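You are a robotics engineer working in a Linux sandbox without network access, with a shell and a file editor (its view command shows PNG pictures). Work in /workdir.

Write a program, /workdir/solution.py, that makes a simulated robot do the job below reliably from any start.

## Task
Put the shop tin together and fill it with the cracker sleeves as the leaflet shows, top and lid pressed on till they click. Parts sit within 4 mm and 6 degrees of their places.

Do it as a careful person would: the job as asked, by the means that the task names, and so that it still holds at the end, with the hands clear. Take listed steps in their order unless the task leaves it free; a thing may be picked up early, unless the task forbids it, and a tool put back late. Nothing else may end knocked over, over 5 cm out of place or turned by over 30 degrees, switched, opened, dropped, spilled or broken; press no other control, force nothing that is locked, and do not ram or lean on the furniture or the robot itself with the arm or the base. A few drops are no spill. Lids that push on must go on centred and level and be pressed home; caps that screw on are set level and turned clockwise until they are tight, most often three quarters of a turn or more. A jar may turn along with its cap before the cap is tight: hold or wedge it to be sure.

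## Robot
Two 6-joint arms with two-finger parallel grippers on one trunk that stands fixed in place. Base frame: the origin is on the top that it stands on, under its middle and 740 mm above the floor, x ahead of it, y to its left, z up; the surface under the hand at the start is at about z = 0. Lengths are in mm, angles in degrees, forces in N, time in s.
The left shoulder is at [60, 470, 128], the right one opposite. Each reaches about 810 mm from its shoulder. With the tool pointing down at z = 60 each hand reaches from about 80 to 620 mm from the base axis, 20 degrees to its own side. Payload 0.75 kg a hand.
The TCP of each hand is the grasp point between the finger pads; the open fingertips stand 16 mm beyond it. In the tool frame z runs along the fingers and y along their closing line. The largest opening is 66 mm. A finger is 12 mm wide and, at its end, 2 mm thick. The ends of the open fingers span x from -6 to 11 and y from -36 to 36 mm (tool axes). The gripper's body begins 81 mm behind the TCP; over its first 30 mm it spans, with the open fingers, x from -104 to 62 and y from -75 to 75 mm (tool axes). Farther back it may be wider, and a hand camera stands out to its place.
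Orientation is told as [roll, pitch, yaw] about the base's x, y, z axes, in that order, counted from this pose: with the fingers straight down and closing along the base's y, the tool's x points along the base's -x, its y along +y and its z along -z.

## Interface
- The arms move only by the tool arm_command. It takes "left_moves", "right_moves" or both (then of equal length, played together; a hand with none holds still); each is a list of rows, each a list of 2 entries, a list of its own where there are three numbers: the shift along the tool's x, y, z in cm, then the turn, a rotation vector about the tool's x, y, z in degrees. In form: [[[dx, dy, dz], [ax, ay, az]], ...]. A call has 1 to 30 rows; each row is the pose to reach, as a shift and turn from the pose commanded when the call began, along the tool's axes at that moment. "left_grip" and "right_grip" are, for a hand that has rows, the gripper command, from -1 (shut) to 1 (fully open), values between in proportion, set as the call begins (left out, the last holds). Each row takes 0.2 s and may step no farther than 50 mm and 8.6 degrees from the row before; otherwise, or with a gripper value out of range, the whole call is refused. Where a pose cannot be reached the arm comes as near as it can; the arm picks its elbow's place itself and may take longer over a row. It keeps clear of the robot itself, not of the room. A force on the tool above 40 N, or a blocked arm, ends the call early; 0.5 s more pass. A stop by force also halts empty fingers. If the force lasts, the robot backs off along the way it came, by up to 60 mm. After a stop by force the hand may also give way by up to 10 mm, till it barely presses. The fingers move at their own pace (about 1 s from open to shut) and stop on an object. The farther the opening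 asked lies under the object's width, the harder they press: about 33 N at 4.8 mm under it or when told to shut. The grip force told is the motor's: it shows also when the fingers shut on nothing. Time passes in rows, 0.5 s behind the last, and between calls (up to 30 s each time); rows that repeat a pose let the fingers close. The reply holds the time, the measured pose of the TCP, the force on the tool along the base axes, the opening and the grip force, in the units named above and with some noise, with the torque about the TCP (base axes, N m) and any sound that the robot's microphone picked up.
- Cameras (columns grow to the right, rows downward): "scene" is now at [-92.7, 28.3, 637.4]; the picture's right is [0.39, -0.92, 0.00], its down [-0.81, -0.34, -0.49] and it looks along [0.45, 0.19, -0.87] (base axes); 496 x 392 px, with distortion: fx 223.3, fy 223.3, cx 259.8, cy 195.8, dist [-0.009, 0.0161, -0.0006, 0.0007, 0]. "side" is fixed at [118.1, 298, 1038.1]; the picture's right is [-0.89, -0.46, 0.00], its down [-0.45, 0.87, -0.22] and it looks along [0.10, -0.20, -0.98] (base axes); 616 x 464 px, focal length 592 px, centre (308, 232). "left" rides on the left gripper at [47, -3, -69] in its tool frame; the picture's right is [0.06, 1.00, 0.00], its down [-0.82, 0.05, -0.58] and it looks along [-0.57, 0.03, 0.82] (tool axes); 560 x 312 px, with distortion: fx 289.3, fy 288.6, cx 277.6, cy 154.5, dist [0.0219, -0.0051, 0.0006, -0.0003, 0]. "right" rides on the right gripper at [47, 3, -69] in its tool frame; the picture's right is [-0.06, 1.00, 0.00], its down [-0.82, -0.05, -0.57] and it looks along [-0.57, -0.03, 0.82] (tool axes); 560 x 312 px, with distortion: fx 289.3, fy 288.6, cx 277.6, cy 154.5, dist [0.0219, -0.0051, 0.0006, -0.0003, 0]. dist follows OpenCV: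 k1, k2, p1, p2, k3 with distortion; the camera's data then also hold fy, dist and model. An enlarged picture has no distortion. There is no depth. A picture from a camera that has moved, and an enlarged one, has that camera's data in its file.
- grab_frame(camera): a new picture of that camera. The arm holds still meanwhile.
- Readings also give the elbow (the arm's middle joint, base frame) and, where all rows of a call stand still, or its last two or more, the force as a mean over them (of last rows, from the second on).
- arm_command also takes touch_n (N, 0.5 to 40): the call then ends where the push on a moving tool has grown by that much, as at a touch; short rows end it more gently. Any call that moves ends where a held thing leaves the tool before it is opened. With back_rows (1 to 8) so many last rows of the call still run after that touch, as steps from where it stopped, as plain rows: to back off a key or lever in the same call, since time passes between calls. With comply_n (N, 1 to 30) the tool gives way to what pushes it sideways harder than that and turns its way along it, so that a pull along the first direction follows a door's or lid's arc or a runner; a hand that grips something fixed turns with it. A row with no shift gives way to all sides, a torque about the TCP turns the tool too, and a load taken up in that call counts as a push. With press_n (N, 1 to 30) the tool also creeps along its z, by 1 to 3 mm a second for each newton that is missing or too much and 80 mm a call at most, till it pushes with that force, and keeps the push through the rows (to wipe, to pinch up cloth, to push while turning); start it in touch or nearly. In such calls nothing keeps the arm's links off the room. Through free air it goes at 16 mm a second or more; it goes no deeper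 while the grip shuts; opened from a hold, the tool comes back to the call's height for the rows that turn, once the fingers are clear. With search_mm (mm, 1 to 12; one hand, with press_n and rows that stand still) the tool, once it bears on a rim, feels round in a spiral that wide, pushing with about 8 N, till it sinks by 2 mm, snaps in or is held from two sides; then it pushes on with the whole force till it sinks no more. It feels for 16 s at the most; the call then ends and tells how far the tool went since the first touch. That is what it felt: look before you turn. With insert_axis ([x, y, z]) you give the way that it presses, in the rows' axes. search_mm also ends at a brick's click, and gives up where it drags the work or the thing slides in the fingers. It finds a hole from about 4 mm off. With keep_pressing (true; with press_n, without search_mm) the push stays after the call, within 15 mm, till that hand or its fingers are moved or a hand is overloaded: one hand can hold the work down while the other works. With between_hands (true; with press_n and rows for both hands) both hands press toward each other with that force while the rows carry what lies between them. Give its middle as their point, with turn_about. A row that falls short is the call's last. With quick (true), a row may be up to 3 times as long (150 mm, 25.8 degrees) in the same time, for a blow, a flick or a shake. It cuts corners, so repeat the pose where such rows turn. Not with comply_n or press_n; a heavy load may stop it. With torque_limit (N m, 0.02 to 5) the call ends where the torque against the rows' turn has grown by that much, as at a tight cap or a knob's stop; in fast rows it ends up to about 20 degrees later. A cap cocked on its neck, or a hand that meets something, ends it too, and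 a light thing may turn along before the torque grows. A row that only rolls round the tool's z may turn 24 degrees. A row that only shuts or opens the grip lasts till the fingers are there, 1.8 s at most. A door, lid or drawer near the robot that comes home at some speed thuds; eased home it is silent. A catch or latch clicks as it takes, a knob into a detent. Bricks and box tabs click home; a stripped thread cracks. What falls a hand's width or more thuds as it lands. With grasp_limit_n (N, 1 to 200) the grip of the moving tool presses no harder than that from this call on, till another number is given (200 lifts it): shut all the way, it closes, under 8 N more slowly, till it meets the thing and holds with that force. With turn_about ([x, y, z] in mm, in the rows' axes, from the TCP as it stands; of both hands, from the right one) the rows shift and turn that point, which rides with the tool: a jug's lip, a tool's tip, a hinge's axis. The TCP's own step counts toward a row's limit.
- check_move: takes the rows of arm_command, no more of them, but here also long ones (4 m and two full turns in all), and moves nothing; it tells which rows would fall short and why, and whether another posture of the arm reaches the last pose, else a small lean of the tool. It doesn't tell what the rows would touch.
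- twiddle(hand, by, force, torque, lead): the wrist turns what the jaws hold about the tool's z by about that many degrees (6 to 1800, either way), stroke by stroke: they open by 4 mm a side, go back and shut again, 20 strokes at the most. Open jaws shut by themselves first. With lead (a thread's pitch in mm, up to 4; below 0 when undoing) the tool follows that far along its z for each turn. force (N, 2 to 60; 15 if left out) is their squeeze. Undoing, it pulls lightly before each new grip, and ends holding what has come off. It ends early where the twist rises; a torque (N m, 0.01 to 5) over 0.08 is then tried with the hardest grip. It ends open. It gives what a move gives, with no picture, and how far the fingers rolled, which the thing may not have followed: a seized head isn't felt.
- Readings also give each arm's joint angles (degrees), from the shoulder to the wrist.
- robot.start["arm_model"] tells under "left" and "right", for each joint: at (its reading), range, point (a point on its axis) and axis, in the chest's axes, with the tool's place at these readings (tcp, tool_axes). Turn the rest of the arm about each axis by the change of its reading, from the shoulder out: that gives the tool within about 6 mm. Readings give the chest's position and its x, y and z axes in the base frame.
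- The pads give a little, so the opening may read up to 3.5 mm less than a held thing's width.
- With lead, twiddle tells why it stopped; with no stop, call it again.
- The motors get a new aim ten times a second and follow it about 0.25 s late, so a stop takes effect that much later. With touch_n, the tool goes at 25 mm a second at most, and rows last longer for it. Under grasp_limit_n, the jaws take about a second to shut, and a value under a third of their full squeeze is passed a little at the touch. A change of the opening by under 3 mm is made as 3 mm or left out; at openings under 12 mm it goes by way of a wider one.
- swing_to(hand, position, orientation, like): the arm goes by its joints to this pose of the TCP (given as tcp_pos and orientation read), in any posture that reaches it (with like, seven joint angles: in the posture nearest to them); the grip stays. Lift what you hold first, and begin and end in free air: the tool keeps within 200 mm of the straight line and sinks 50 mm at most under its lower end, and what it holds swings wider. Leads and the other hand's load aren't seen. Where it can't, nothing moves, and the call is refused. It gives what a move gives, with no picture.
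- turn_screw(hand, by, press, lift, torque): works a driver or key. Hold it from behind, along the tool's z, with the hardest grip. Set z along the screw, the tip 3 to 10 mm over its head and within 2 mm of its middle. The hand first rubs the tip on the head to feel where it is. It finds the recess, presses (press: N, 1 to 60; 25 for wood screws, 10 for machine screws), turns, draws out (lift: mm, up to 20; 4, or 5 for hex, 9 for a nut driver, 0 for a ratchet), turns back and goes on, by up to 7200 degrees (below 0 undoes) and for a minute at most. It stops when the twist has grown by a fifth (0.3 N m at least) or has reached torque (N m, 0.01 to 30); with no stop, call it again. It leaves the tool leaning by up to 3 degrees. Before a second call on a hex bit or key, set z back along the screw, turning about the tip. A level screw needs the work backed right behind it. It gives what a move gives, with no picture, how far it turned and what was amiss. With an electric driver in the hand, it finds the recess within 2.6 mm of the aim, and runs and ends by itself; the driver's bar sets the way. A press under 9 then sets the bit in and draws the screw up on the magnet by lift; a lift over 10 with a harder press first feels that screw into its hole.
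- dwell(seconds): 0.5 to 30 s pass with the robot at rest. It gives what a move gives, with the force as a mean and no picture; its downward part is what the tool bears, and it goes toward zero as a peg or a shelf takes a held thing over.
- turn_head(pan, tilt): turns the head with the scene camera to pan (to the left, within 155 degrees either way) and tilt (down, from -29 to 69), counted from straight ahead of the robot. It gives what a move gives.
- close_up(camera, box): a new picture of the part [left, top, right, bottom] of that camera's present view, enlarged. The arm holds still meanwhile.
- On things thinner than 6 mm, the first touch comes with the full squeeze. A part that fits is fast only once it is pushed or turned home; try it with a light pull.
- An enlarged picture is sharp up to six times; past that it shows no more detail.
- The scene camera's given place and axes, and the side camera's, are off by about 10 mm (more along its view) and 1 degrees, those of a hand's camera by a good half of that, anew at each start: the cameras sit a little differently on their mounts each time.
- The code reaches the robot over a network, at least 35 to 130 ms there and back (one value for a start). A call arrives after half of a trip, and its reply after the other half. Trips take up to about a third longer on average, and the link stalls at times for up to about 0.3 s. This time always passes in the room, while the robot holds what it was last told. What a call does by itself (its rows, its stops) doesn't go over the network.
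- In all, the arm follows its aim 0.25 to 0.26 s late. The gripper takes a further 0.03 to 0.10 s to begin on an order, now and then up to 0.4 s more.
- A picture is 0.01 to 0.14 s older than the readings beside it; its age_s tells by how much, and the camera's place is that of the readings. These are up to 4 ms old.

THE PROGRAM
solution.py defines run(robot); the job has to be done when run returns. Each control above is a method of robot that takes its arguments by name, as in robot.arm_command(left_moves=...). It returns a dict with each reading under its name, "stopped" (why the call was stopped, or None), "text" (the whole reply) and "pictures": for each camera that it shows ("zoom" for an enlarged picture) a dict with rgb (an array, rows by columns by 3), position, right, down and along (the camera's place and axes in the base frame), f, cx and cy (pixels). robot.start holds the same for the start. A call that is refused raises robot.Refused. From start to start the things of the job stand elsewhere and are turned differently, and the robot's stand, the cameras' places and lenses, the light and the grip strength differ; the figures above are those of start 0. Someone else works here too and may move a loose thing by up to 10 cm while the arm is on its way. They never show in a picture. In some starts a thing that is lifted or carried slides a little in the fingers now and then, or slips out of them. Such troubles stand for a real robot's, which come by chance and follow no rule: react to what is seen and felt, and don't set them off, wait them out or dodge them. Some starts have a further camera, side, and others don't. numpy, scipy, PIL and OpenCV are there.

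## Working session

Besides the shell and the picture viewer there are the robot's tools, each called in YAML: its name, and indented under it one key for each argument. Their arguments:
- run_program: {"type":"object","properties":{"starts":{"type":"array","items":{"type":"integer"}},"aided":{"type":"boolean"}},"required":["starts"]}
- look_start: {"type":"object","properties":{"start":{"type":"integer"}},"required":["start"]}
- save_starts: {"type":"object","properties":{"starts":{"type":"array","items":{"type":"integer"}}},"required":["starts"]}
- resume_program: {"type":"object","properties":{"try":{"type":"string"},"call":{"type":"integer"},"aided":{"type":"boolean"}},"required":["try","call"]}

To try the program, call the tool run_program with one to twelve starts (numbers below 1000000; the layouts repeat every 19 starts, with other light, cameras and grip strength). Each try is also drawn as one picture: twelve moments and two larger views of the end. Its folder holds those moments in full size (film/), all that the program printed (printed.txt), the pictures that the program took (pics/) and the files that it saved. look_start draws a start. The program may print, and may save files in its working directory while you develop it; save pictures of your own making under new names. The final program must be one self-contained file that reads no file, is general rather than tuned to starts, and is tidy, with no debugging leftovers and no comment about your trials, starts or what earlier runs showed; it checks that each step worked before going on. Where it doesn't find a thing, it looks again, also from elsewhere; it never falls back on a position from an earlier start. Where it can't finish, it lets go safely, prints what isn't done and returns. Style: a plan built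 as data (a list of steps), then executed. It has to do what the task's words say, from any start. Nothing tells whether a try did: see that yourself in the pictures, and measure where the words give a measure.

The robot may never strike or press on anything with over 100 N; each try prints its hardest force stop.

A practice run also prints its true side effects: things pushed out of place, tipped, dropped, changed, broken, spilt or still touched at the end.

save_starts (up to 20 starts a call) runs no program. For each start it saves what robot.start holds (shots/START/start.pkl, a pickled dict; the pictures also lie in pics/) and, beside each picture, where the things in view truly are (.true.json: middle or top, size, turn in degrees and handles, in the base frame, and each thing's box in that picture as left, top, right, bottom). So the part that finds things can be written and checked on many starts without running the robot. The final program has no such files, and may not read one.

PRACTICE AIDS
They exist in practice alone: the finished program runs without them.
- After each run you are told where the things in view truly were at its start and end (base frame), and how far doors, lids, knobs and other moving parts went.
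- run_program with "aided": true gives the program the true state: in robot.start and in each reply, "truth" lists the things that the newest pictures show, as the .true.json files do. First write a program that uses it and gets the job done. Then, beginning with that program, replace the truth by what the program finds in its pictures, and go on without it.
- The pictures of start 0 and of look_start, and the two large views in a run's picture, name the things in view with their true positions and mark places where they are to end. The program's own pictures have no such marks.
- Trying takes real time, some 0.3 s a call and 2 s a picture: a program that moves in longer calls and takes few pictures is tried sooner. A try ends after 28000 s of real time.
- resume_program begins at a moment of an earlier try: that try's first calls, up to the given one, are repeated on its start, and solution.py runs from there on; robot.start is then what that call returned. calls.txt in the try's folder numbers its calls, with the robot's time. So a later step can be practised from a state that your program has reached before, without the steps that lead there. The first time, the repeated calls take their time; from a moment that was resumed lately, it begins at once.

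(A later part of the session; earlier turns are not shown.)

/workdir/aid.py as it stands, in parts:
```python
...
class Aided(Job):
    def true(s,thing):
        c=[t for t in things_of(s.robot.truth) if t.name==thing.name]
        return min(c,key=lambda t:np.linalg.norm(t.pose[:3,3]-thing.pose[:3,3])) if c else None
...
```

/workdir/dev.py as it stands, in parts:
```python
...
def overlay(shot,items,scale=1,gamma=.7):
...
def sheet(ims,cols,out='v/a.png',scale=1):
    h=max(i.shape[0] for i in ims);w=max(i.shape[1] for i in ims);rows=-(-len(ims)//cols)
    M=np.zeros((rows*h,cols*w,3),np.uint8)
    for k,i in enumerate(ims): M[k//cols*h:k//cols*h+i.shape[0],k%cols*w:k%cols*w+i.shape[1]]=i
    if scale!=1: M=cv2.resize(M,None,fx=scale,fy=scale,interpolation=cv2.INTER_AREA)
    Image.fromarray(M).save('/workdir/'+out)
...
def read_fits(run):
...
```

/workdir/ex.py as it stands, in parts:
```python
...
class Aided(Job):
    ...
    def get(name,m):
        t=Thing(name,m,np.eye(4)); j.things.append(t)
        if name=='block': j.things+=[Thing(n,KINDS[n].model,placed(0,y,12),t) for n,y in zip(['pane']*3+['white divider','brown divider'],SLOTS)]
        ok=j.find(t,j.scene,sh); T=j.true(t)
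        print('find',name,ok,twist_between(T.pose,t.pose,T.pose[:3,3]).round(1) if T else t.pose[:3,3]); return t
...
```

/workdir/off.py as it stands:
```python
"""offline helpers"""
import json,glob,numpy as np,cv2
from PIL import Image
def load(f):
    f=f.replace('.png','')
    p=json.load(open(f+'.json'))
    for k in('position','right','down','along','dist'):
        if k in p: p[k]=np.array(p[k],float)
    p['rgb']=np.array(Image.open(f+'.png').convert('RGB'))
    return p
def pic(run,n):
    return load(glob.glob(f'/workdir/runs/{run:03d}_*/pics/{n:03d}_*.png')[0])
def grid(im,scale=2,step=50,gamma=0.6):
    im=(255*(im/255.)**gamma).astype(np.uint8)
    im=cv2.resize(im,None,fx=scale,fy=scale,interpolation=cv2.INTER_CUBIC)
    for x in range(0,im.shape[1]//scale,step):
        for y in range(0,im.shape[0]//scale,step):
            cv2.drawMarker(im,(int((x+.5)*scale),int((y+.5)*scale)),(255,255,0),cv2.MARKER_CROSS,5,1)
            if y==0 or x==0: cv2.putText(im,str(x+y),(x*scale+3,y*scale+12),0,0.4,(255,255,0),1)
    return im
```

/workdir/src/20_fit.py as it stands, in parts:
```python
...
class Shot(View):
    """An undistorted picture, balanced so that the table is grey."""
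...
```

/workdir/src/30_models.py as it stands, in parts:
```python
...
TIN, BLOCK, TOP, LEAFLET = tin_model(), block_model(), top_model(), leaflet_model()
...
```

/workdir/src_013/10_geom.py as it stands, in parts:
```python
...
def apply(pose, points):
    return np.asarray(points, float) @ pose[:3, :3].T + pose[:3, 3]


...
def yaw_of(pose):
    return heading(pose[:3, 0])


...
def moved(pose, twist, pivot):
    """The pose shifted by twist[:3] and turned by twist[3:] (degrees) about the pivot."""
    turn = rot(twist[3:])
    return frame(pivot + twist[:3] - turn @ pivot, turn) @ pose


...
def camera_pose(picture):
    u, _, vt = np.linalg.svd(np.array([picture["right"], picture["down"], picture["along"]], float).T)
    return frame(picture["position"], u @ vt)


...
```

run_program:
  starts: [4,5,6,7,8,9]
  aided: true

```text
start 4: the program ran to its end; ended at 167 s after 126 calls; force stops 0; side effects: none; picture: runs/014_start4/film.png
truly, at the start (base frame, mm): blue shop tin middle [230.0, 38.0, 58.0], turned -86.0 degrees; clear pane middle [225.0, 188.0, 74.0], turned -71.0 degrees; clear pane middle [268.0, 203.0, 74.0], turned -71.0 degrees; clear pane middle [310.0, 218.0, 74.0], turned -71.0 degrees; white divider middle [351.0, 232.0, 62.0], turned -71.0 degrees; brown divider middle [393.0, 246.0, 62.0], turned -71.0 degrees; green cracker sleeve middle [559.0, -209.0, 63.0], turned -149.0 degrees; green cracker sleeve middle [447.0, 56.0, 63.0], turned -6.0 degrees; pink cracker sleeve middle [353.0, -25.0, 63.0], turned 69.0 degrees; pink cracker sleeve middle [441.0, -30.0, 63.0], turned 103.0 degrees; blue tin top middle [339.0, -156.0, 26.0], turned -91.0 degrees; red tin lid middle [288.0, 402.0, 20.0], turned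 25.0 degrees; slotted block middle [308.0, 217.0, 17.0], turned -71.0 degrees; tin leaflet middle [624.0, 70.0, 133.0], turned -86.0 degrees; small green cracker middle [271.0, -335.0, 14.0], turned -90.0 degrees; small green cracker middle [356.0, -335.0, 14.0], turned -20.0 degrees
truly, at the end (base frame, mm): blue shop tin middle [230.0, 38.0, 58.0], turned -86.0 degrees; clear pane middle [225.0, 188.0, 74.0], turned -71.0 degrees; clear pane middle [268.0, 203.0, 74.0], turned -71.0 degrees; clear pane middle [310.0, 218.0, 74.0], turned -71.0 degrees; white divider middle [351.0, 232.0, 62.0], turned -71.0 degrees; brown divider middle [393.0, 246.0, 62.0], turned -71.0 degrees; green cracker sleeve middle [559.0, -209.0, 63.0], turned -149.0 degrees; green cracker sleeve middle [447.0, 56.0, 63.0], turned -6.0 degrees; pink cracker sleeve middle [353.0, -25.0, 63.0], turned 69.0 degrees; pink cracker sleeve middle [441.0, -30.0, 63.0], turned 103.0 degrees; blue tin top middle [339.0, -156.0, 26.0], turned -91.0 degrees; red tin lid middle [288.0, 402.0, 20.0], turned 25.0 degrees; bamboo post middle [228.0, -558.0, 69.0], turned -90.0 degrees; small yellow cracker middle [271.0, -421.0, 14.0], turned -60.0 degrees; small green cracker middle [271.0, -335.0, 14.0], turned -90.0 degrees; small yellow cracker middle [356.0, -421.0, 14.0], turned 10.0 degrees
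While trying to fit the front pane: neither arm can bring the pane to its seat.
While trying to fit the front pane: neither arm can bring the pane to its seat.
While trying to fit the front pane: neither arm can bring the pane to its seat.
While trying to fit the front pane: neither arm can bring the pane to its seat.
While trying to fit the front pane: neither arm can bring the pane to its seat.
Not done: fit the front pane.
Not done: fit the right pane.
Not done: fit the left pane.
Not done: fit the white divider.
Not done: fit the brown divider.
Not done: put a pink sleeve in at the back left.
Not done: put a pink sleeve in at the front right.
Not done: put a green sleeve in at the back right.
Not done: put a green sleeve in at the front left.
Not done: put the top on and press it till it clicks.
Not done: put the lid on and press it till it clicks.
The job is not finished.

start 5: the program ran to its end; ended at 1537 s after 1088 calls; force stops 0; side effects: none; picture: runs/014_start5/film.png
truly, at the start (base frame, mm): blue shop tin middle [220.0, -40.0, 58.0], turned -91.0 degrees; clear pane middle [114.0, 117.0, 74.0], turned -93.0 degrees; clear pane middle [159.0, 115.0, 74.0], turned -93.0 degrees; clear pane middle [204.0, 113.0, 74.0], turned -93.0 degrees; white divider middle [247.0, 111.0, 62.0], turned -93.0 degrees; brown divider middle [292.0, 109.0, 62.0], turned -93.0 degrees; green cracker sleeve middle [402.0, -41.0, 63.0], turned -68.0 degrees; green cracker sleeve middle [382.0, -121.0, 63.0], turned 11.0 degrees; pink cracker sleeve middle [353.0, -262.0, 63.0], turned 12.0 degrees; pink cracker sleeve middle [552.0, -297.0, 63.0], turned -33.0 degrees; blue tin top middle [160.0, -237.0, 26.0], turned 21.0 degrees;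 red tin lid middle [86.0, 286.0, 20.0], turned 115.0 degrees; slotted block middle [202.0, 113.0, 17.0], turned -93.0 degrees; tin leaflet middle [582.0, 98.0, 133.0], turned -87.0 degrees; small green cracker middle [306.0, -385.0, 14.0], turned -20.0 degrees; small green cracker middle [391.0, -385.0, 14.0], turned 50.0 degrees
truly, at the end (base frame, mm): blue shop tin middle [221.0, -39.0, 58.0], turned -90.0 degrees; clear pane middle [158.0, -40.0, 66.0], turned -90.0 degrees; clear pane middle [220.0, -103.0, 66.0], turned 180.0 degrees; clear pane middle [221.0, 23.0, 66.0], turned 0.0 degrees; white divider middle [220.0, -39.0, 54.0], turned -91.0 degrees; brown divider middle [220.0, -39.0, 54.0], turned 0.0 degrees; green cracker sleeve middle [191.0, -6.0, 67.0], turned -71.0 degrees; green cracker sleeve middle [253.0, -71.0, 67.0], turned 27.0 degrees; pink cracker sleeve middle [253.0, -9.0, 67.0], turned 48.0 degrees; pink cracker sleeve middle [190.0, -71.0, 67.0], turned -4.0 degrees; blue tin top middle [221.0, -39.0, 131.0], turned 0.0 degrees; red tin lid middle [221.0, -39.0, 163.0], turned 114.0 degrees; small yellow cracker middle [221.0, -471.0, 14.0], turned -60.0 degrees; small green cracker middle [221.0, -385.0, 14.0], turned -90.0 degrees; bamboo post middle [178.0, -608.0, 69.0], turned -90.0 degrees; small yellow cracker middle [306.0, -471.0, 14.0], turned 10.0 degrees
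While trying to put the top on and press it till it clicks: the top is not where it was.
The tin is put together, filled and closed.

start 6: the program ran to its end; ended at 1400 s after 991 calls; force stops 0; side effects: none; picture: runs/014_start6/film.png
truly, at the start (base frame, mm): blue shop tin middle [285.0, -51.0, 58.0], turned -88.0 degrees; clear pane middle [207.0, 148.0, 74.0], turned -97.0 degrees; clear pane middle [252.0, 143.0, 74.0], turned -97.0 degrees; clear pane middle [297.0, 137.0, 74.0], turned -97.0 degrees; white divider middle [339.0, 131.0, 62.0], turned -97.0 degrees; brown divider middle [384.0, 125.0, 62.0], turned -97.0 degrees; green cracker sleeve middle [429.0, -177.0, 63.0], turned -100.0 degrees; green cracker sleeve middle [466.0, -299.0, 63.0], turned 107.0 degrees; pink cracker sleeve middle [383.0, -267.0, 63.0], turned -118.0 degrees; pink cracker sleeve middle [447.0, 15.0, 63.0], turned -21.0 degrees; blue tin top middle [202.0, -241.0, 26.0], turned -101.0 degrees; red tin lid middle [310.0, 310.0, 20.0], turned -21.0 degrees; slotted block middle [294.0, 137.0, 17.0], turned -97.0 degrees; tin leaflet middle [593.0, 43.0, 133.0], turned -90.0 degrees; small green cracker middle [306.0, -385.0, 14.0], turned -20.0 degrees; small green cracker middle [391.0, -385.0, 14.0], turned 50.0 degrees
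truly, at the end (base frame, mm): blue shop tin middle [284.0, -50.0, 58.0], turned -88.0 degrees; clear pane middle [222.0, -51.0, 66.0], turned -88.0 degrees; clear pane middle [286.0, -113.0, 66.0], turned -178.0 degrees; clear pane middle [283.0, 12.0, 66.0], turned 2.0 degrees; white divider middle [284.0, -50.0, 54.0], turned -88.0 degrees; brown divider middle [284.0, -50.0, 54.0], turned -178.0 degrees; green cracker sleeve middle [315.0, -79.0, 67.0], turned -66.0 degrees; green cracker sleeve middle [250.0, -20.0, 67.0], turned 140.0 degrees; pink cracker sleeve middle [314.0, -18.0, 67.0], turned -84.0 degrees; pink cracker sleeve middle [253.0, -83.0, 67.0], turned -18.0 degrees; blue tin top middle [284.0, -50.0, 131.0], turned -89.0 degrees; red tin lid middle [284.0, -50.0, 163.0], turned -79.0 degrees; small yellow cracker middle [221.0, -471.0, 14.0], turned -60.0 degrees; small green cracker middle [221.0, -385.0, 14.0], turned -90.0 degrees; bamboo post middle [178.0, -608.0, 69.0], turned -90.0 degrees; small yellow cracker middle [306.0, -471.0, 14.0], turned 10.0 degrees
The tin is put together, filled and closed.

start 7: the program ran to its end; ended at 1489 s after 1047 calls; force stops 0; side effects: tin sleeve broken; picture: runs/014_start7/film.png
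truly, at the start (base frame, mm): blue shop tin middle [276.0, 23.0, 58.0], turned 161.0 degrees; clear pane middle [259.0, 252.0, 74.0], turned -102.0 degrees; clear pane middle [303.0, 243.0, 74.0], turned -102.0 degrees; clear pane middle [347.0, 233.0, 74.0], turned -102.0 degrees; white divider middle [389.0, 225.0, 62.0], turned -102.0 degrees; brown divider middle [433.0, 215.0, 62.0], turned -102.0 degrees; green cracker sleeve middle [425.0, -204.0, 63.0], turned -19.0 degrees; green cracker sleeve middle [465.0, -95.0, 63.0], turned -93.0 degrees; pink cracker sleeve middle [551.0, -334.0, 63.0], turned 149.0 degrees; pink cracker sleeve middle [453.0, 73.0, 63.0], turned 166.0 degrees; blue tin top middle [223.0, -173.0, 26.0], turned -163.0 degrees; red tin lid middle [146.0, 220.0, 20.0], turned 169.0 degrees; slotted block middle [345.0, 234.0, 17.0], turned -102.0 degrees; small green cracker middle [356.0, -335.0, 14.0], turned -20.0 degrees; small green cracker middle [271.0, -335.0, 14.0], turned -90.0 degrees; tin leaflet middle [625.0, -4.0, 133.0], turned -94.0 degrees
truly, at the end (base frame, mm): blue shop tin middle [276.0, 22.0, 58.0], turned 161.0 degrees; clear pane middle [296.0, 82.0, 66.0], turned -19.0 degrees; clear pane middle [216.0, 43.0, 66.0], turned -109.0 degrees; clear pane middle [335.0, 1.0, 66.0], turned 71.0 degrees; white divider middle [275.0, 22.0, 54.0], turned -19.0 degrees; brown divider middle [276.0, 21.0, 54.0], turned -108.0 degrees; green cracker sleeve middle [236.0, 2.0, 67.0], turned 76.0 degrees; green cracker sleeve middle [314.0, 41.0, 67.0], turned -9.0 degrees; pink cracker sleeve middle [293.0, -17.0, 67.0], turned 145.0 degrees; pink cracker sleeve middle [256.0, 64.0, 67.0], turned 149.0 degrees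; blue tin top middle [276.0, 22.0, 131.0], turned 161.0 degrees; red tin lid middle [276.0, 22.0, 163.0], turned 179.0 degrees; bamboo post middle [228.0, -558.0, 69.0], turned -90.0 degrees; small yellow cracker middle [271.0, -421.0, 14.0], turned -60.0 degrees; small green cracker middle [271.0, -335.0, 14.0], turned -90.0 degrees; small yellow cracker middle [356.0, -421.0, 14.0], turned 10.0 degrees
While trying to put a green sleeve in at the back right: the right arm was stopped: stopped in row 7 (right hand): the held thing left the tool; the commanded pose is now the measured one.
While trying to put a green sleeve in at the front left: the green sleeve does not sit in its seat.
The tin is put together, filled and closed.

start 8: the program ran to its end; ended at 1401 s after 960 calls; force stops 0; side effects: none; picture: runs/014_start8/film.png
truly, at the start (base frame, mm): blue shop tin middle [336.0, 4.0, 58.0], turned -98.0 degrees; clear pane middle [267.0, 169.0, 74.0], turned -92.0 degrees; clear pane middle [312.0, 167.0, 74.0], turned -92.0 degrees; clear pane middle [357.0, 165.0, 74.0], turned -92.0 degrees; white divider middle [400.0, 163.0, 62.0], turned -92.0 degrees; brown divider middle [445.0, 161.0, 62.0], turned -92.0 degrees; green cracker sleeve middle [150.0, 7.0, 63.0], turned -52.0 degrees; green cracker sleeve middle [389.0, -228.0, 63.0], turned -137.0 degrees; pink cracker sleeve middle [453.0, -147.0, 63.0], turned 175.0 degrees; pink cracker sleeve middle [587.0, -203.0, 63.0], turned 147.0 degrees; blue tin top middle [248.0, -185.0, 26.0], turned -77.0 degrees; red tin lid middle [391.0, 324.0, 20.0], turned 129.0 degrees; small green cracker middle [271.0, -335.0, 14.0], turned -90.0 degrees; small green cracker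 middle [356.0, -335.0, 14.0], turned -20.0 degrees; slotted block middle [355.0, 165.0, 17.0], turned -92.0 degrees; small green cracker middle [441.0, -335.0, 14.0], turned 50.0 degrees
truly, at the end (base frame, mm): blue shop tin middle [337.0, 5.0, 58.0], turned -99.0 degrees; clear pane middle [275.0, 15.0, 66.0], turned -98.0 degrees; clear pane middle [328.0, -57.0, 66.0], turned 172.0 degrees; clear pane middle [345.0, 67.0, 66.0], turned -9.0 degrees; white divider middle [337.0, 5.0, 54.0], turned -99.0 degrees; brown divider middle [336.0, 5.0, 54.0], turned -8.0 degrees; green cracker sleeve middle [311.0, 40.0, 67.0], turned -31.0 degrees; green cracker sleeve middle [362.0, -30.0, 67.0], turned -117.0 degrees; pink cracker sleeve middle [301.0, -20.0, 67.0], turned -177.0 degrees; pink cracker sleeve middle [371.0, 33.0, 67.0], turned -175.0 degrees; blue tin top middle [337.0, 5.0, 131.0], turned -99.0 degrees; red tin lid middle [337.0, 5.0, 163.0], turned 93.0 degrees; bamboo post middle [228.0, -558.0, 69.0], turned -90.0 degrees; small yellow cracker middle [271.0, -421.0, 14.0], turned -60.0 degrees; small green cracker middle [271.0, -335.0, 14.0], turned -90.0 degrees; small yellow cracker middle [356.0, -421.0, 14.0], turned 10.0 degrees
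The tin is put together, filled and closed.

start 9: the program ran to its end; ended at 1594 s after 1062 calls; force stops 0; side effects: none; picture: runs/014_start9/film.png
truly, at the start (base frame, mm): blue shop tin middle [262.0, 21.0, 58.0], turned -84.0 degrees; clear pane middle [209.0, 216.0, 74.0], turned -102.0 degrees; clear pane middle [253.0, 207.0, 74.0], turned -102.0 degrees; clear pane middle [297.0, 198.0, 74.0], turned -102.0 degrees; white divider middle [339.0, 189.0, 62.0], turned -102.0 degrees; brown divider middle [383.0, 180.0, 62.0], turned -102.0 degrees; green cracker sleeve middle [365.0, -182.0, 63.0], turned -71.0 degrees; green cracker sleeve middle [601.0, -198.0, 63.0], turned 175.0 degrees; pink cracker sleeve middle [451.0, -220.0, 63.0], turned -175.0 degrees; pink cracker sleeve middle [437.0, -99.0, 63.0], turned -8.0 degrees; blue tin top middle [126.0, -173.0, 26.0], turned -23.0 degrees; red tin lid middle [299.0, 405.0, 20.0], turned 35.0 degrees; slotted block middle [295.0, 198.0, 17.0], turned -102.0 degrees; small green cracker middle [356.0, -335.0, 14.0], turned -20.0 degrees; small green cracker middle [271.0, -335.0, 14.0], turned -90.0 degrees; small green cracker middle [441.0, -335.0, 14.0], turned 50.0 degrees
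truly, at the end (base frame, mm): blue shop tin middle [263.0, 21.0, 58.0], turned -84.0 degrees; clear pane middle [200.0, 13.0, 66.0], turned -84.0 degrees; clear pane middle [270.0, -42.0, 66.0], turned -174.0 degrees; clear pane middle [256.0, 83.0, 66.0], turned 7.0 degrees; white divider middle [262.0, 20.0, 54.0], turned -83.0 degrees; brown divider middle [262.0, 20.0, 54.0], turned 7.0 degrees; green cracker sleeve middle [299.0, -6.0, 67.0], turned -50.0 degrees; green cracker sleeve middle [228.0, 49.0, 67.0], turned -148.0 degrees; pink cracker sleeve middle [289.0, 55.0, 67.0], turned -136.0 degrees; pink cracker sleeve middle [237.0, -14.0, 67.0], turned -2.0 degrees; blue tin top middle [263.0, 21.0, 131.0], turned 6.0 degrees; red tin lid middle [263.0, 21.0, 163.0], turned -18.0 degrees; bamboo post middle [228.0, -558.0, 69.0], turned -90.0 degrees; small yellow cracker middle [271.0, -421.0, 14.0], turned -60.0 degrees; small green cracker middle [271.0, -335.0, 14.0], turned -90.0 degrees; small yellow cracker middle [356.0, -421.0, 14.0], turned 10.0 degrees
While trying to put a pink sleeve in at the back left: the pink sleeve does not sit in its seat.
The tin is put together, filled and closed.
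```

```bash
cd /workdir; python ev.py 014; grep -h "release" runs/014*/out.txt | cut -d' ' -f3- | paste - - | sed 's/release true//; s/released true/=>/' | cut -c1-130
```

```text
## 014_start4 120/160 f98 TROUBLE neither arm can brin 
    104/118 f98 TROUBLE neither arm can bring the pane to its seat
    108/150 f98 TROUBLE neither arm can bring the pane to its seat
    112/154 f98 TROUBLE neither arm can bring the pane to its seat
    116/157 f98 TROUBLE neither arm can bring the pane to its seat
    120/160 f98 TROUBLE neither arm can bring the pane to its seat
## 014_start5 1088/1536 f350 check lid 0.59 178 [0.1 0 pane(63.0,1,0) pane(64.0,-1,0) pane(62.0,0,0) w(0,-1,0;-1) b(0,-1,0;0) g(-33,-30)=2.2 g(32,32)=1.4 p(-30,32)=1.4 p(32,-31)=1.0 top(0,0,131) lid(0,0,163)
    905/1264 f304 TROUBLE the top is not where it was
    987/1388 f324 !! snap None
    1082/1526 f347 !! snap None
## 014_start6 991/1399 f281 check lid 0.74 180 [0.2 0. pane(62.0,-1,0) pane(63.0,-0,0) pane(62.0,1,0) w(0,0,0;0) b(0,0,0;0) g(30,30)=1.4 g(-31,-33)=1.9 p(-31,31)=0.1 p(32,-32)=1.4 top(0,0,131) lid(0,0,163)
    890/1255 f255 !! snap None
    986/1390 f278 !! snap None
## 014_start7 1047/1488 f297 check lid 0.68 180 [0.1 - pane(63.2,1,0) pane(63.6,-0,0) pane(62.6,1,0) w(1,0,0;0) b(-0,1,0;1) g(31,32)=1.0 g(-30,-30)=1.4 p(-29,31)=2.3 p(33,-33)=2.7 top(0,-0,131) lid(0,-0,163)
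    618/888 f200 !! None stopped in row 7 (right hand): the held thing left the tool; the commanded pose is now the measured one
    618/888 f200 TROUBLE the right arm was stopped: stopped in row 7 (right hand): the held thing left the tool; the commanded pose is now the measured one
    788/1110 f236 TROUBLE the green sleeve does not sit in its seat
    955/1357 f271 !! snap None
    1041/1478 f294 !! snap None
## 014_start8 960/1400 f280 check lid 0.69 180 [-0.1 0 pane(62.8,-0,0) pane(62.6,1,0) pane(62.5,-2,0) w(-0,-0,0;0) b(0,-1,0;1) g(-31,-31)=0.5 g(31,30)=0.9 p(30,-32)=0.9 p(-33,29)=2.7 top(-0,-0,131) lid(-0,-0,163)
    870/1268 f254 !! snap None
    954/1390 f277 !! snap None
## 014_start9 1062/1594 f299 check lid 0.69 179 [0.4 - pane(63.5,1,0) pane(63.4,0,0) pane(62.4,-0,0) w(1,-1,0;1) b(1,-1,0;1) g(31,33)=2.0 g(-32,-32)=1.0 p(-31,29)=1.6 p(32,-30)=1.8 top(-0,-0,131) lid(-0,-0,163)
    539/824 f187 TROUBLE the pink sleeve does not sit in its seat
    963/1444 f273 !! snap None
    1056/1583 f296 !! snap None
 [-31 31 69] tilt 1 est [-31.3 31 68.8] 0.15	=> [-30 33 67] tilt 0 est [-31 31 67] 0
 [31 -31 82] tilt 1 est [31.2 -31.6 83] 0.09	=> [31 -30 67] tilt 0 est [31 -31 67] 0
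 [31 31 75] tilt 1 est [31.8 31.4 75.2] 0.1	=> [32 32 67] tilt 0 est [31 31 67] 0
 [-32 -31 86] tilt 1 est [-31.9 -30.6 85.7] 0.17	=> [-34 -29 67] tilt 0 est [-31 -31 67] 0
 [-29.9 32.1 74] tilt 1 est [-31 31.1 76.4] 0.06	=> [-31 30.1 67] tilt 0 est [-31 31 67] 0
 [31.9 -32.1 77] tilt 0 est [31 -31.1 78.6] 0.13	=> [30.9 -32.1 67] tilt 0 est [31 -31 67] 0
 [30.1 31 72] tilt 1 est [30.6 30.9 72.9] 0.11	=> [30.1 30 67] tilt 0 est [31 31 67] 0
 [-31.1 -30.9 90] tilt 1 est [-30.7 -31 91.5] 0.06	=> [-31.2 -32.9 67] tilt 0 est [-31 -31 67] 0
 [-29.7 31 67] tilt 1 est [-31 30.7 68.8] 0.1	=> [-29.1 32.3 67] tilt 0 est [-31 31 67] 0
 [32.3 -32.3 84] tilt 1 est [31.6 -32.2 85.6] 0.22	=> [32.3 -32.3 67] tilt 0 est [31 -31 67] 0
 [31.6 31 70] tilt 1 est [30.7 30.8 70.6] 0.17	=> [31.3 31.9 67] tilt 0 est [31 31 67] 0
 [-29.1 -32.2 95] tilt 1 est [-29.6 -31.6 96.8] 0.23	=> [-27.2 -31.6 67] tilt 0 est [-31 -31 67] 0
 [-29.7 -30.3 71] tilt 0 est [-30.6 -30.9 73.4] 0.1	=> [-29.7 -30.3 67] tilt 0 est [-31 -31 67] 0
 [-33.1 30.2 77] tilt 0 est [-32.3 30 79.2] 0.32	=> [-33.1 30.2 67] tilt 0 est [-31 31 67] 0
 [30.3 -31.6 82] tilt 0 est [31.2 -30.9 82.8] 0.05	=> [30.3 -31.6 67] tilt 0 est [31 -31 67] 0
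 [30.5 31.2 74] tilt 1 est [31.1 30.7 75.1] 0.03	=> [30.7 30.2 67] tilt 0 est [31 31 67] 0
 [-30.5 -31.2 80] tilt 1 est [-30.8 -30.8 81.1] 0.08	=> [-30.5 -31.2 67] tilt 0 est [-31 -31 67] 0
 [-29.5 30.8 69] tilt 2 est [-30.3 30.9 70.3] 0.2	=> [-28.2 32.7 67] tilt 0 est [-31 31 67] 0
 [-31.4 31.1 67] tilt 1 est [-31.4 31.1 69.2] 0.04	=> [-30.6 29.9 67] tilt 0 est [-31 31 67] 0
 [30.5 -30.9 78] tilt 1 est [31 -30.7 78.6] 0.23	=> [30.5 -30.9 67] tilt 0 est [31 -31 67] 0
 [29.9 30.6 80] tilt 1 est [30.8 31.3 79.3] 0.05	=> [31.2 32.4 67] tilt 0 est [31 31 67] 0
 [-32.1 -31.3 84] tilt 0 est [-31.1 -31.9 86.2] 0.05	=> [-33.2 -32.2 67] tilt 0 est [-31 -31 67] 0
```

```bash
cd /workdir && sed -n '/== 10/,/== 12/p' runs/014_start7/out.txt | grep -v "confirm tin" | cut -c1-170; echo; sed -n '/== 2/,$p' runs/014_start4/out.txt | cut -c1-140 | head -24
```

```text
599/861 f198 == 10 put a green sleeve in at the back right real 1123
600/861 f198 take green sleeve right lean 12 cost 2.48
605/868 f199 confirm green sleeve 0.72 473 [0.1 0.86 0.01] T- [4.8 0.3 0] tilt 0
613/877 f200 confirm green sleeve 0.66 417 [0.1 0.36 0.02] T- [4.7 -0.5 0] tilt 0
618/888 f200 !! None stopped in row 7 (right hand): the held thing left the tool; the commanded pose is now the measured one
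618/888 f200 TROUBLE the right arm was stopped: stopped in row 7 (right hand): the held thing left the tool; the commanded pose is now the measured one
629/901 f202 cand green sleeve scene 0.52 0.87 279 [420.9 -202.1] -0.03
629/901 f202 take green sleeve right lean 12 cost 2.48
634/909 f203 confirm green sleeve 0.74 473 [-0.03 0.98 0.02] T- [5.1 1.1 0] tilt 0
639/913 f204 confirm green sleeve 0.74 422 [0.06 0.45 0.02] T- [5.1 0.1 0] tilt 0
657/941 f208 watch green sleeve 0.74 599 [-1.8 2 2.7 1.1 0.7 0] z 147.32 open 43 T- [5.6 1.1 1.4] tilt 1
670/953 f212 watch green sleeve 0.78 690 [-0.3 -0.3 -0.2 0 0.3 0] z 134.7 open 43 T- [6.6 -0.5 -1.9] tilt 1
686/970 f216 watch green sleeve 0.77 700 [0.3 0.2 0.1 0 -0.3 0] z 106.43 open 43 T- [6.1 0.6 -1.4] tilt 1
694/988 f216 down drop 2 left 1.64
695/988 f216 release true [31.6 31 70] tilt 1 est [30.7 30.8 70.6] 0.17
702/997 f216 released true [31.3 31.9 67] tilt 0 est [31 31 67] 0
705/997 f219 check green sleeve 0.81 633 [-0.4 -0.9 0 0 0 0] T- [5.6 0.2 0] tilt 0
708/1008 f219 == 11 put a green sleeve in at the front left real 1292
709/1008 f219 take green sleeve right lean 24 cost 8.7
714/1018 f220 confirm green sleeve 0.68 456 [-1.4 1.6 0] T- [4.6 1.4 0] tilt 0
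724/1030 f221 confirm green sleeve 0.63 308 [0.49 0.9 0.01] T- [6 -0.1 0] tilt 0
745/1061 f225 watch green sleeve 0.61 545 [2.3 -1.5 2.7 0.2 -1.5 0] z 149.84 open 42.2 T- [7.2 -0.9 -0.1] tilt 1
755/1069 f229 watch green sleeve 0.69 557 [0.2 0.3 0 0.2 -0.2 0] z 135.49 open 42.2 T- [6.3 0.9 -2.5] tilt 1
765/1079 f233 watch green sleeve 0.68 561 [-0.1 -0.8 -0.2 -0.4 -0.1 0] z 106.51 open 42.2 T- [6.4 0.7 -2.7] tilt 1
771/1093 f233 down drop 26 left 1.59
778/1101 f233 release true [-29.1 -32.2 95] tilt 1 est [-29.6 -31.6 96.8] 0.23
785/1110 f233 released true [-27.2 -31.6 67] tilt 0 est [-31 -31 67] 0
788/1110 f236 check green sleeve 0.76 563 [-5.6 2.4 2.1 -0.5 1.9 0] T- [3.1 2.8 0] tilt 0
788/1110 f236 TROUBLE the green sleeve does not sit in its seat
795/1124 f236 take green sleeve left lean 12 cost 12.58
827/1175 f242 watch green sleeve 0.68 570 [-2 7 -2.8 2.5 0 0] z 145.73 open 41.2 T- [4.1 5.3 -4.5] tilt 2
840/1189 f246 watch green sleeve 0.67 634 [0.2 0.1 -0.6 0.2 -0.1 0] z 134.15 open 41.2 T- [6 0.4 -2.7] tilt 0
856/1208 f250 watch green sleeve 0.67 613 [0 -0.2 0.2 0 0 0] z 106.63 open 41.2 T- [6.4 0.4 -1.4] tilt 1
863/1223 f250 down drop 4 left 1.93
867/1228 f250 release true [-29.7 -30.3 71] tilt 0 est [-30.6 -30.9 73.4] 0.1
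874/1236 f250 released true [-29.7 -30.3 67] tilt 0 est [-31 -31 67] 0
877/1236 f253 check green sleeve 0.8 580 [-1.8 -1.3 1.8 -1.1 1.1 0] T- [5.2 0.6 0] tilt 0
879/1246 f253 == 12 put the top on and press it till it clicks real 1581

61/118 f48 == 2 find the parts real 170
64/118 f50 cand leaflet scene 0.32 0.06 248 [634.4 108.9] -104.08
66/118 f52 cand leaflet scene 0.17 0.26 248 [597.7 -19.7] -87.02
68/118 f54 cand leaflet scene 0.1 0.05 227 [486.7 55.8] -113.81
70/118 f56 cand leaflet scene 0.01 0.1 248 [646.5 -464.4] -94.41
72/118 f58 cand block scene 0.42 0.16 39 [720.3 -224.1] -105.31
74/118 f60 cand block scene 0.41 0.06 520 [710.5 -480.5] -83.32
76/118 f62 cand block scene 0.35 0.04 477 [731.3 533.8] -79.87
78/118 f64 cand block scene 0.35 0.03 352 [730.5 -318] -124.94
80/118 f66 cand block scene 0.32 0 0 [735 -151] -153
81/118 f76 orient block [0.13 0.12]
83/118 f78 cand top scene 0.33 0.44 538 [344.4 -164.7] -2.07
85/118 f80 cand lid scene 0.5 0.68 181 [299.8 394.8] 0
87/118 f82 cand pink sleeve scene 0.42 0.18 280 [417 -36.9] -0.01
89/118 f84 cand pink sleeve scene 0.34 0.71 280 [448.3 -40.1] -0.02
91/118 f86 cand green sleeve scene 0.55 0.8 220 [566.2 -221.6] -0
93/118 f88 cand pink sleeve scene 0.16 0.78 242 [360.2 -33.5] -0.05
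95/118 f90 cand pink sleeve scene 0.14 0.78 242 [360.2 -33.5] -0.05
97/118 f92 cand pink sleeve scene 0.1 0.16 259 [406.3 -35] -0.03
99/118 f94 cand pink sleeve scene 0.07 0.28 248 [295 -24] -0.01
101/118 f96 cand pink sleeve scene 0.04 0 0 [595 157] 0
103/118 f98 cand green sleeve scene 0.53 0.8 279 [456.6 47.2] -0.03
103/118 f98 == 3 fit the front pane real 246
104/118 f98 TROUBLE neither arm can bring the pane to its seat
```

```bash
cd /workdir && cat > gr.py <<'E'
import pickle,glob,sys
for run in sorted(sum((glob.glob('runs/'+a+'*') for a in sys.argv[1:]),[])):
    L=pickle.load(open(run+'/log.pkl','rb'));out=[]
    for i,(n,c,kw,r,dt) in enumerate(L):
        for s in('left','right'):
            if kw.get(s+'_grip')==-1 and kw.get('grasp_limit_n',200)<100:
                seq=[]
                for l in L[i:]:
                    if l[0]>n and s+'_grip' in l[2]: break
                    if s+'_opening' in l[3]: seq.append((l[3][s+'_opening'],l[3][s+'_grip_force']))
                out.append('%d%s %.1f/%.1f>%.1f/%.1f'%(n,s[0],*seq[1],*seq[-1]))
    print(run[5:],' | '.join(out))
E
python gr.py 013 014; python - <<'E'
import pickle
L=pickle.load(open('/workdir/runs/014_start7/log.pkl','rb'))
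for n,c,kw,r,dt in L[612:624]:
    print(n,c,r.get('clock'),{k:v for k,v in kw.items() if 'grip' in k or 'grasp' in k},[r.get('right_'+k) for k in('tcp_pos','orientation','opening','grip_force','force')],r.get('heard'),[(t['centre'],t['tilt']) for t in r.get('truth',[]) if 'green cracker sl' in t['name']][:1] if c=='close_up' else '')
print(L[618][3]['text'][:400])
E
tail -5 runs/014_start7/printed.txt
```

```text
013_start1 487l 46.4/9.6>46.1/9.2 | 559r 46.1/9.8>46.1/9.7 | 650r 46.4/10.0>46.1/9.7 | 721r 46.4/9.8>46.4/10.0
013_start2 444r 46.2/9.9>45.9/9.5 | 520r 46.6/9.3>46.2/9.6 | 588r 46.6/10.3>46.6/9.5 | 662r 46.6/10.0>46.6/10.4
013_start3 451r 46.8/9.6>46.6/9.7 | 525r 46.6/10.1>46.6/9.4 | 595l 46.4/9.6>46.4/9.7 | 678r 46.6/10.1>46.6/9.6
014_start4 
014_start5 464r 46.5/10.2>45.8/9.9 | 542r 46.2/8.9>46.2/9.7 | 633r 45.8/10.0>45.8/9.4 | 719r 46.5/9.5>46.5/9.6
014_start6 494r 46.0/9.9>46.0/9.7 | 580r 45.4/9.0>45.1/9.9 | 667r 46.2/9.2>46.2/10.0 | 749r 45.8/9.7>45.4/10.2
014_start7 456r 45.5/10.2>45.0/9.3 | 539l 45.8/9.4>45.8/9.9 | 616r 44.8/10.0>0.0/3.6 | 644r 43.2/9.9>43.0/9.7 | 733r 44.0/9.7>42.2/10.2 | 815l 41.5/9.5>41.2/9.7
014_start8 479r 46.0/9.6>46.0/9.8 | 563r 45.8/10.0>45.8/9.7 | 641r 45.8/10.1>45.8/9.6 | 721l 46.4/9.6>46.4/9.5
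014_start9 473r 46.6/10.6>46.6/10.1 | 569l 46.3/10.4>46.3/11.0 | 643r 46.6/9.6>46.6/9.8 | 724r 46.1/10.9>46.1/10.5 | 815r 45.8/11.2>45.8/10.8
612 close_up None {} [None, None, None, None, None] None [([425.0, -204.0, 63.0], 0)]
613 close_up None {} [None, None, None, None, None] None [([425.0, -204.0, 63.0], 0)]
614 arm_command 879.1 {'grasp_limit_n': 200.0, 'right_grip': 1.0} [[417.1, -207.4, 154.1], [4.2, -12.4, 22.8], 66.0, 0.0, [3.0, 0.8, -1.0]] None 
615 arm_command 881.1 {} [[423.4, -203.1, 121.4], [4.2, -12.3, 22.9], 66.0, 0.1, [0.2, 0.7, 4.0]] None 
616 arm_command 883.7 {'grasp_limit_n': 12, 'right_grip': -1.0} [[422.8, -203.6, 119.3], [4.2, -12.2, 22.6], 46.0, 9.1, [-1.5, -0.4, 3.8]] None 
617 dwell 885.2 {} [[422.9, -203.6, 119.3], [4.2, -12.2, 22.6], 44.8, 10.0, [0.5, 0.3, 6.1]] None 
618 arm_command 888.1 {} [[424.8, -203.3, 147.9], [4.0, -12.0, 23.3], 23.2, 0.0, [-1.3, -1.8, -1.4]] None 
619 dwell 889.7 {} [[424.5, -203.0, 147.9], [4.1, -12.0, 23.3], 0.0, 3.5, [2.5, 2.4, 2.1]] None 
620 swing_to 890.4 {} [[424.5, -203.0, 147.8], [4.1, -11.9, 23.3], 0.0, 4.2, [2.1, 2.3, 1.6]] None 
621 swing_to 891.2 {} [[424.0, -203.1, 145.8], [4.1, -11.6, 23.3], 0.0, 3.6, [-0.3, 0.2, 2.8]] None 
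622 arm_command 892.8 {'grasp_limit_n': 200.0, 'right_grip': -0.7575757575757576} [[424.1, -203.4, 144.7], [4.0, -11.4, 23.3], 8.0, 0.1, [-2.2, -2.0, 1.2]] None 
623 arm_command 894.8 {} [[421.2, -203.7, 161.3], [3.9, -11.4, 23.6], 8.0, 0.1, [0.4, -0.1, -5.4]] None 
clock: 888.1
left_tcp_pos: [228.4, 440.3, 299.8]
left_orientation: [-0.6, -2.2, -1.8]
left_force: [0.3, 0.5, 0.4]
left_mean force: [2.11, -0.36, 0.83]
left_torque: [-0.08, -0.02, -0.01]
left_opening: 56.8
left_grip_force: 0.0
left_joint angles: [9.6, -34.9, 0.0, 107.2, 0.3, 105.5, 7.9]
left_elbow: [-60.9, 490.0, 408.0]
right_tcp_pos: [424.8, -203.3, 147.9]
right_orientation: [4.0, -12.0, 23.3]
rig
While trying to put a green sleeve in at the back right: the right arm was stopped: stopped in row 7 (right hand): the held thing left the tool; the commanded pose is now the measured one.
While trying to put a green sleeve in at the front left: the green sleeve does not sit in its seat.
The tin is put together, filled and closed.
```

```bash
cd /workdir && cat > sv.py <<'E'
from dev import *
L,F=read_fits('014_start7');ims=[];np.set_printoptions(suppress=True,precision=1,linewidth=200)
idx=[k for k,f in enumerate(F) if f['model'] in('PINK','GREEN') and len(f['cams'])==3 and f['guess'][2,3]>140]
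byn={l[0]:l for l in L}
for k in idx[::3]:
    f=F[k];S=f['load']();side=f['cams'][2];r=[l[3] for l in L[:f['n']] if side+'_tcp_pos' in l[3]][-1]
    print(k,f['model'],side,r[side+'_opening'],'top in tool',f['pivot'] is not None and apply(f['fit'].pose,[0,0,122])-f['pivot'])
    ims+=[overlay(S[0],[]),overlay(S[2],[])]
sheet(ims,4,scale=.75)
E
python sv.py
```

```text
168 PINK right 45.0 top in tool [1.1 0.3 0.5]
185 PINK left 45.8 top in tool [-1.3 -1.4  1.9]
206 GREEN right 43.0 top in tool [-0.3 -0.3  2.7]
223 GREEN right 42.2 top in tool [-0.9 -2.   2.7]
240 GREEN left 41.2 top in tool [ -1.9   1.6 -14.9]
```

View /workdir/v/a.png

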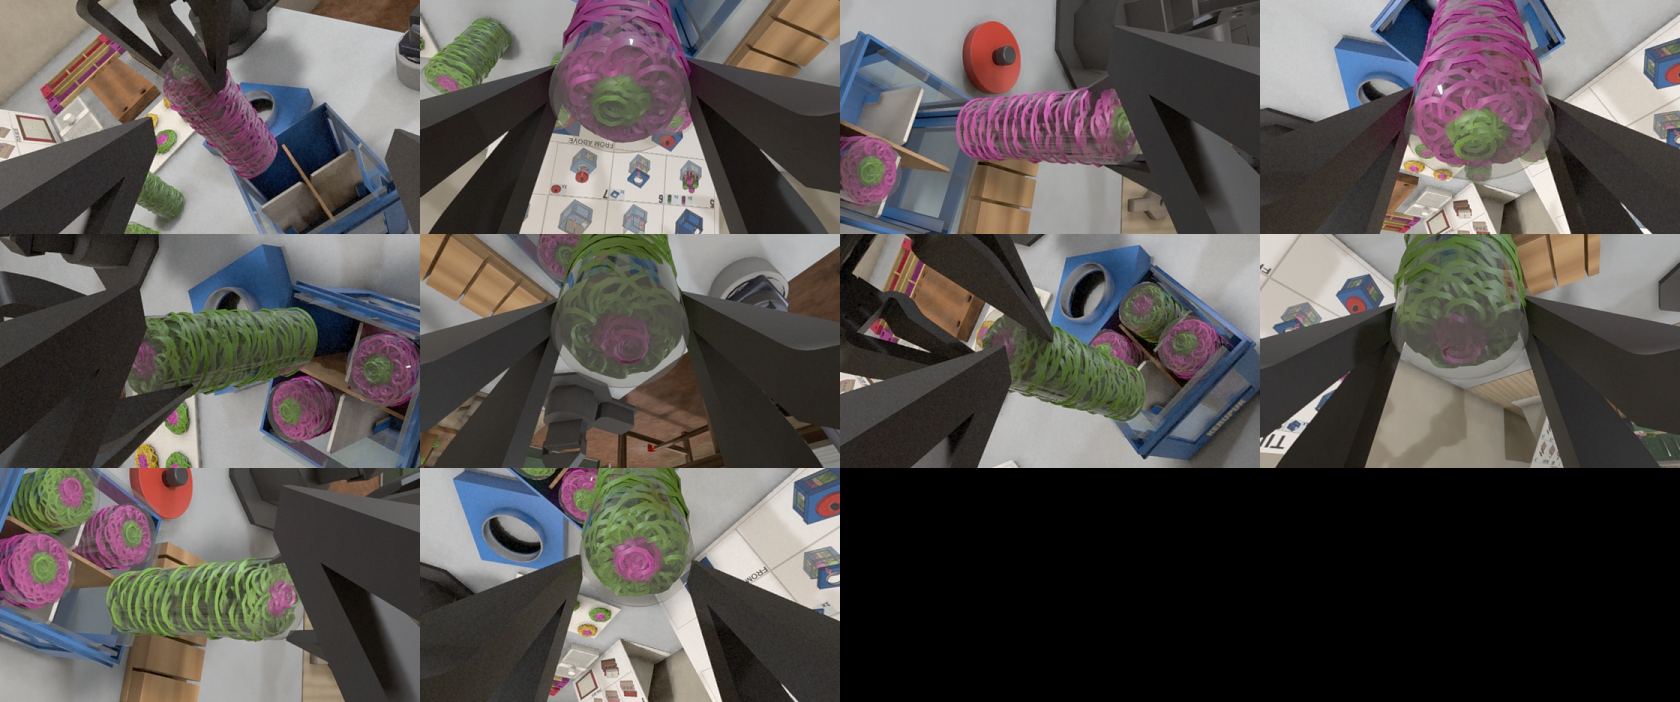

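```bash
cd /workdir && python - <<'E'
import pickle
for run,ns in(('014_start7',(456,539,616,644,733,815)),('014_start6',(580,749)),('014_start5',(464,))):
    L=pickle.load(open('/workdir/runs/%s/log.pkl'%run,'rb'))
    for n in ns:
        s='left' if 'left_grip' in L[n][2] else 'right';seq=[]
        for l in L[n:]:
            if s+'_opening' in l[3]: seq.append((l[3]['clock']-L[n][3]['clock'],l[3][s+'_opening'],l[3][s+'_grip_force']))
            if l[0]>n and s+'_grip' in l[2]: break
        print(run[-1],n,' '.join('%.0fs:%.1f/%.0f'%x for x in seq[:6]+seq[6:-2:6]+seq[-2:]))
L=pickle.load(open('/workdir/runs/014_start7/log.pkl','rb'))
for l in (L[0],L[613],L[628],L[877]):
    print([t for t in l[3]['truth'] if 'sleeve' in t['name']][:3])
E
grep -o "'size': [^]]*]" /dev/null; python - <<'E'
import json,glob,collections
C=collections.Counter()
for f in glob.glob('/workdir/shots/*/pics/*scene*.true.json'):
    d=json.load(open(f));d=d if isinstance(d,list) else d.get('things',d)
    for t in d:
        if 'sleeve' in t['name']: C[(t['name'],tuple(t.get('size',())))]+=1
print(C)
E
```

```text
7 456 0s:46.2/10 2s:45.5/10 4s:45.2/10 6s:45.0/10 10s:45.0/10 13s:45.0/9 18s:45.0/10 28s:45.0/10 39s:45.0/10 51s:45.0/10 61s:45.0/10 65s:45.0/9 67s:57.0/0
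7 539 0s:46.0/10 2s:45.8/9 4s:45.8/10 6s:45.8/9 8s:45.8/10 11s:45.8/9 13s:45.8/10 24s:45.8/10 34s:45.8/10 47s:45.8/10 56s:45.8/9 59s:45.8/10 60s:56.8/0
7 616 0s:46.0/9 2s:44.8/10 4s:23.2/0 6s:0.0/4 7s:0.0/4 8s:0.0/4 8s:0.0/4 9s:8.0/0
7 644 0s:43.8/10 2s:43.2/10 4s:43.0/10 6s:43.0/10 11s:43.0/10 12s:43.0/9 14s:43.0/10 25s:43.0/10 35s:43.0/10 44s:43.0/9 56s:43.0/10 66s:43.0/10 68s:57.0/0
7 733 0s:45.5/9 2s:44.0/10 4s:43.0/10 6s:42.5/10 9s:42.2/10 11s:42.2/10 15s:42.2/9 25s:42.2/10 39s:42.2/10 50s:42.2/10 57s:42.2/10 58s:57.2/0
7 815 0s:42.0/10 2s:41.5/10 4s:41.2/10 6s:41.2/10 10s:41.2/10 13s:41.2/10 16s:41.2/10 27s:41.2/10 38s:41.2/10 46s:41.2/10 59s:41.2/10 69s:41.2/10 71s:57.2/0
6 580 0s:46.0/10 2s:45.4/9 4s:45.1/10 6s:45.1/9 10s:45.1/9 12s:45.1/10 16s:45.1/9 24s:45.1/10 34s:45.1/9 42s:45.1/10 54s:45.1/10 64s:45.1/10 68s:45.1/10 70s:57.1/0
6 749 0s:46.4/10 2s:45.8/10 4s:45.4/10 6s:45.4/10 11s:45.4/10 13s:45.4/10 16s:45.4/10 26s:45.4/11 36s:45.4/10 45s:45.4/10 58s:45.4/9 64s:45.4/10 66s:57.3/0
5 464 0s:46.5/10 2s:46.5/10 4s:46.5/10 6s:46.5/10 10s:45.8/10 12s:45.8/10 15s:45.8/10 25s:45.8/10 34s:45.8/10 44s:45.8/9 56s:45.8/10 62s:45.8/10 64s:57.0/0
[{'name': 'green cracker sleeve', 'centre': [425.0, -204.0, 63.0], 'size': [50.0, 50.0, 126.0], 'yaw': -19.0, 'tilt': 0, 'foot_top_z': [0.0, 126.0]}, {'name': 'green cracker sleeve', 'centre': [465.0, -95.0, 63.0], 'size': [50.0, 50.0, 126.0], 'yaw': -93.0, 'tilt': 0, 'foot_top_z': [0.0, 126.0]}, {'name': 'pink cracker sleeve', 'centre': [551.0, -334.0, 63.0], 'size': [50.0, 50.0, 126.0], 'yaw': 149.0, 'tilt': 0, 'foot_top_z': [0.0, 126.0]}]
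[{'name': 'green cracker sleeve', 'centre': [425.0, -204.0, 63.0], 'size': [50.0, 50.0, 126.0], 'yaw': -19.0, 'tilt': 0, 'foot_top_z': [0.0, 126.0]}, {'name': 'green cracker sleeve', 'centre': [465.0, -95.0, 63.0], 'size': [50.0, 50.0, 126.0], 'yaw': -93.0, 'tilt': 0, 'foot_top_z': [0.0, 126.0]}, {'name': 'pink cracker sleeve', 'centre': [293.0, -17.0, 67.0], 'size': [50.0, 50.0, 126.0], 'yaw': 145.0, 'tilt': 0, 'foot_top_z': [4.0, 130.0]}]
[{'name': 'green cracker sleeve', 'centre': [426.0, -201.0, 63.0], 'size': [50.0, 50.0, 126.0], 'yaw': -25.0, 'tilt': 0, 'foot_top_z': [0.0, 126.0]}, {'name': 'green cracker sleeve', 'centre': [465.0, -95.0, 63.0], 'size': [50.0, 50.0, 126.0], 'yaw': -93.0, 'tilt': 0, 'foot_top_z': [0.0, 126.0]}, {'name': 'pink cracker sleeve', 'centre': [293.0, -17.0, 67.0], 'size': [50.0, 50.0, 126.0], 'yaw': 145.0, 'tilt': 0, 'foot_top_z': [4.0, 130.0]}]
[{'name': 'green cracker sleeve', 'centre': [236.0, 3.0, 67.0], 'size': [50.0, 50.0, 126.0], 'yaw': 76.0, 'tilt': 0, 'foot_top_z': [4.0, 130.0]}, {'name': 'green cracker sleeve', 'centre': [314.0, 42.0, 67.0], 'size': [50.0, 50.0, 126.0], 'yaw': -9.0, 'tilt': 0, 'foot_top_z': [4.0, 130.0]}, {'name': 'pink cracker sleeve', 'centre': [293.0, -17.0, 67.0], 'size': [50.0, 50.0, 126.0], 'yaw': 145.0, 'tilt': 0, 'foot_top_z': [4.0, 130.0]}]
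Counter({('green cracker sleeve', (50.0, 50.0, 126.0)): 38, ('pink cracker sleeve', (50.0, 50.0, 126.0)): 38})
```

```bash
cd /workdir && cat > sv.py <<'E'
from dev import *
ims=[]
for run in sorted(glob.glob('runs/013*')+glob.glob('runs/014*')):
    L,F=read_fits(run);st=pickle.load(open(run+'/states.pkl','rb'))[3];tr=[t for l in L for t in l[3].get('truth',[]) if 'leaflet' in t['name']][0]
    lf=st['things'][1];print(run[-1],tr['centre'],tr['yaw'],tr['size'],None if lf[3] else (lf[1][:2,3].round().tolist(),round(yaw_of(lf[1]))),[o.split('scene')[1][:11] for o in open(run+'/out.txt') if 'cand leaflet' in o][-4:], [o.split('scene')[1][:11] for o in open(run+'/out.txt') if 'cand block' in o][:5])
    if run[-1] in '45':
        n=pickle.load(open(run+'/states.pkl','rb'))[2]['n'];l=[l for l in L[n+1:] if 'file' in l[3]][0];p=load(l[3]['file'])
        sh=Shot(p,moved(camera_pose(p),st['cams'][0][0],camera_pose(p)[:3,3]),st['cams'][0][1]);ims.append(overlay(sh,[(LEAFLET,lf[1]),(BLOCK,st['things'][2][1],(255,0,0))],1.6))
sheet(ims,2)
E
python sv.py
```

```text
1 [633.0, 70.0, 133.0] -92.0 [420.0, 193.0, 265.0] ([585.0, 69.0], -93) [' 0.33 0.26 ', ' 0.35 0.41 '] [' 0.35 0.09 ', ' 0.34 0.03 ', ' 0.34 0.03 ', ' 0.32 0.03 ', ' 0.3 0.31 4']
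2 [634.0, 88.0, 133.0] -89.0 [420.0, 193.0, 265.0] ([596.0, 87.0], -89) [' 0.37 0.38 ', ' 0.36 0.41 '] [' 0.47 0.67 ', ' 0.6 0.68 5']
3 [642.0, 57.0, 133.0] -89.0 [420.0, 193.0, 265.0] ([596.0, 58.0], -90) [' 0.36 0.4 2', ' 0.36 0.37 '] [' 0.46 0.64 ', ' 0.6 0.64 5']
4 [624.0, 70.0, 133.0] -86.0 [420.0, 193.0, 265.0] ([598.0, -20.0], -87) [' 0.32 0.06 ', ' 0.17 0.26 ', ' 0.1 0.05 2', ' 0.01 0.1 2'] [' 0.42 0.16 ', ' 0.41 0.06 ', ' 0.35 0.04 ', ' 0.35 0.03 ', ' 0.32 0 0 [']
5 [582.0, 98.0, 133.0] -87.0 [420.0, 193.0, 265.0] ([543.0, 98.0], -87) [' 0.36 0.4 2', ' 0.36 0.39 '] [' 0.52 0.12 ', ' 0.46 0.4 5', ' 0.59 0.62 ']
6 [593.0, 43.0, 133.0] -90.0 [420.0, 193.0, 265.0] ([559.0, 42.0], -89) [' 0.34 0.41 ', ' 0.35 0.37 '] [' 0.58 0.15 ', ' 0.5 0.13 4', ' 0.48 0.2 2', ' 0.44 0.41 ', ' 0.6 0.69 5']
7 [625.0, -4.0, 133.0] -94.0 [420.0, 193.0, 265.0] ([579.0, -1.0], -94) [' 0.37 0.27 ', ' 0.39 0.37 '] [' 0.42 0.6 5', ' 0.59 0.61 ']
8 [620.0, 87.0, 133.0] -87.0 [420.0, 193.0, 265.0] ([581.0, 81.0], -87) [' 0.33 0.41 ', ' 0.33 0.44 '] [' 0.36 0.12 ', ' 0.36 0.36 ', ' 0.35 0.08 ', ' 0.33 0.05 ', ' 0.32 0.04 ']
9 [615.0, 178.0, 133.0] -91.0 [420.0, 193.0, 265.0] ([575.0, 184.0], -90) [' 0.39 0.46 ', ' 0.4 0.48 2'] [' 0.43 0.65 ', ' 0.59 0.7 5']
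```

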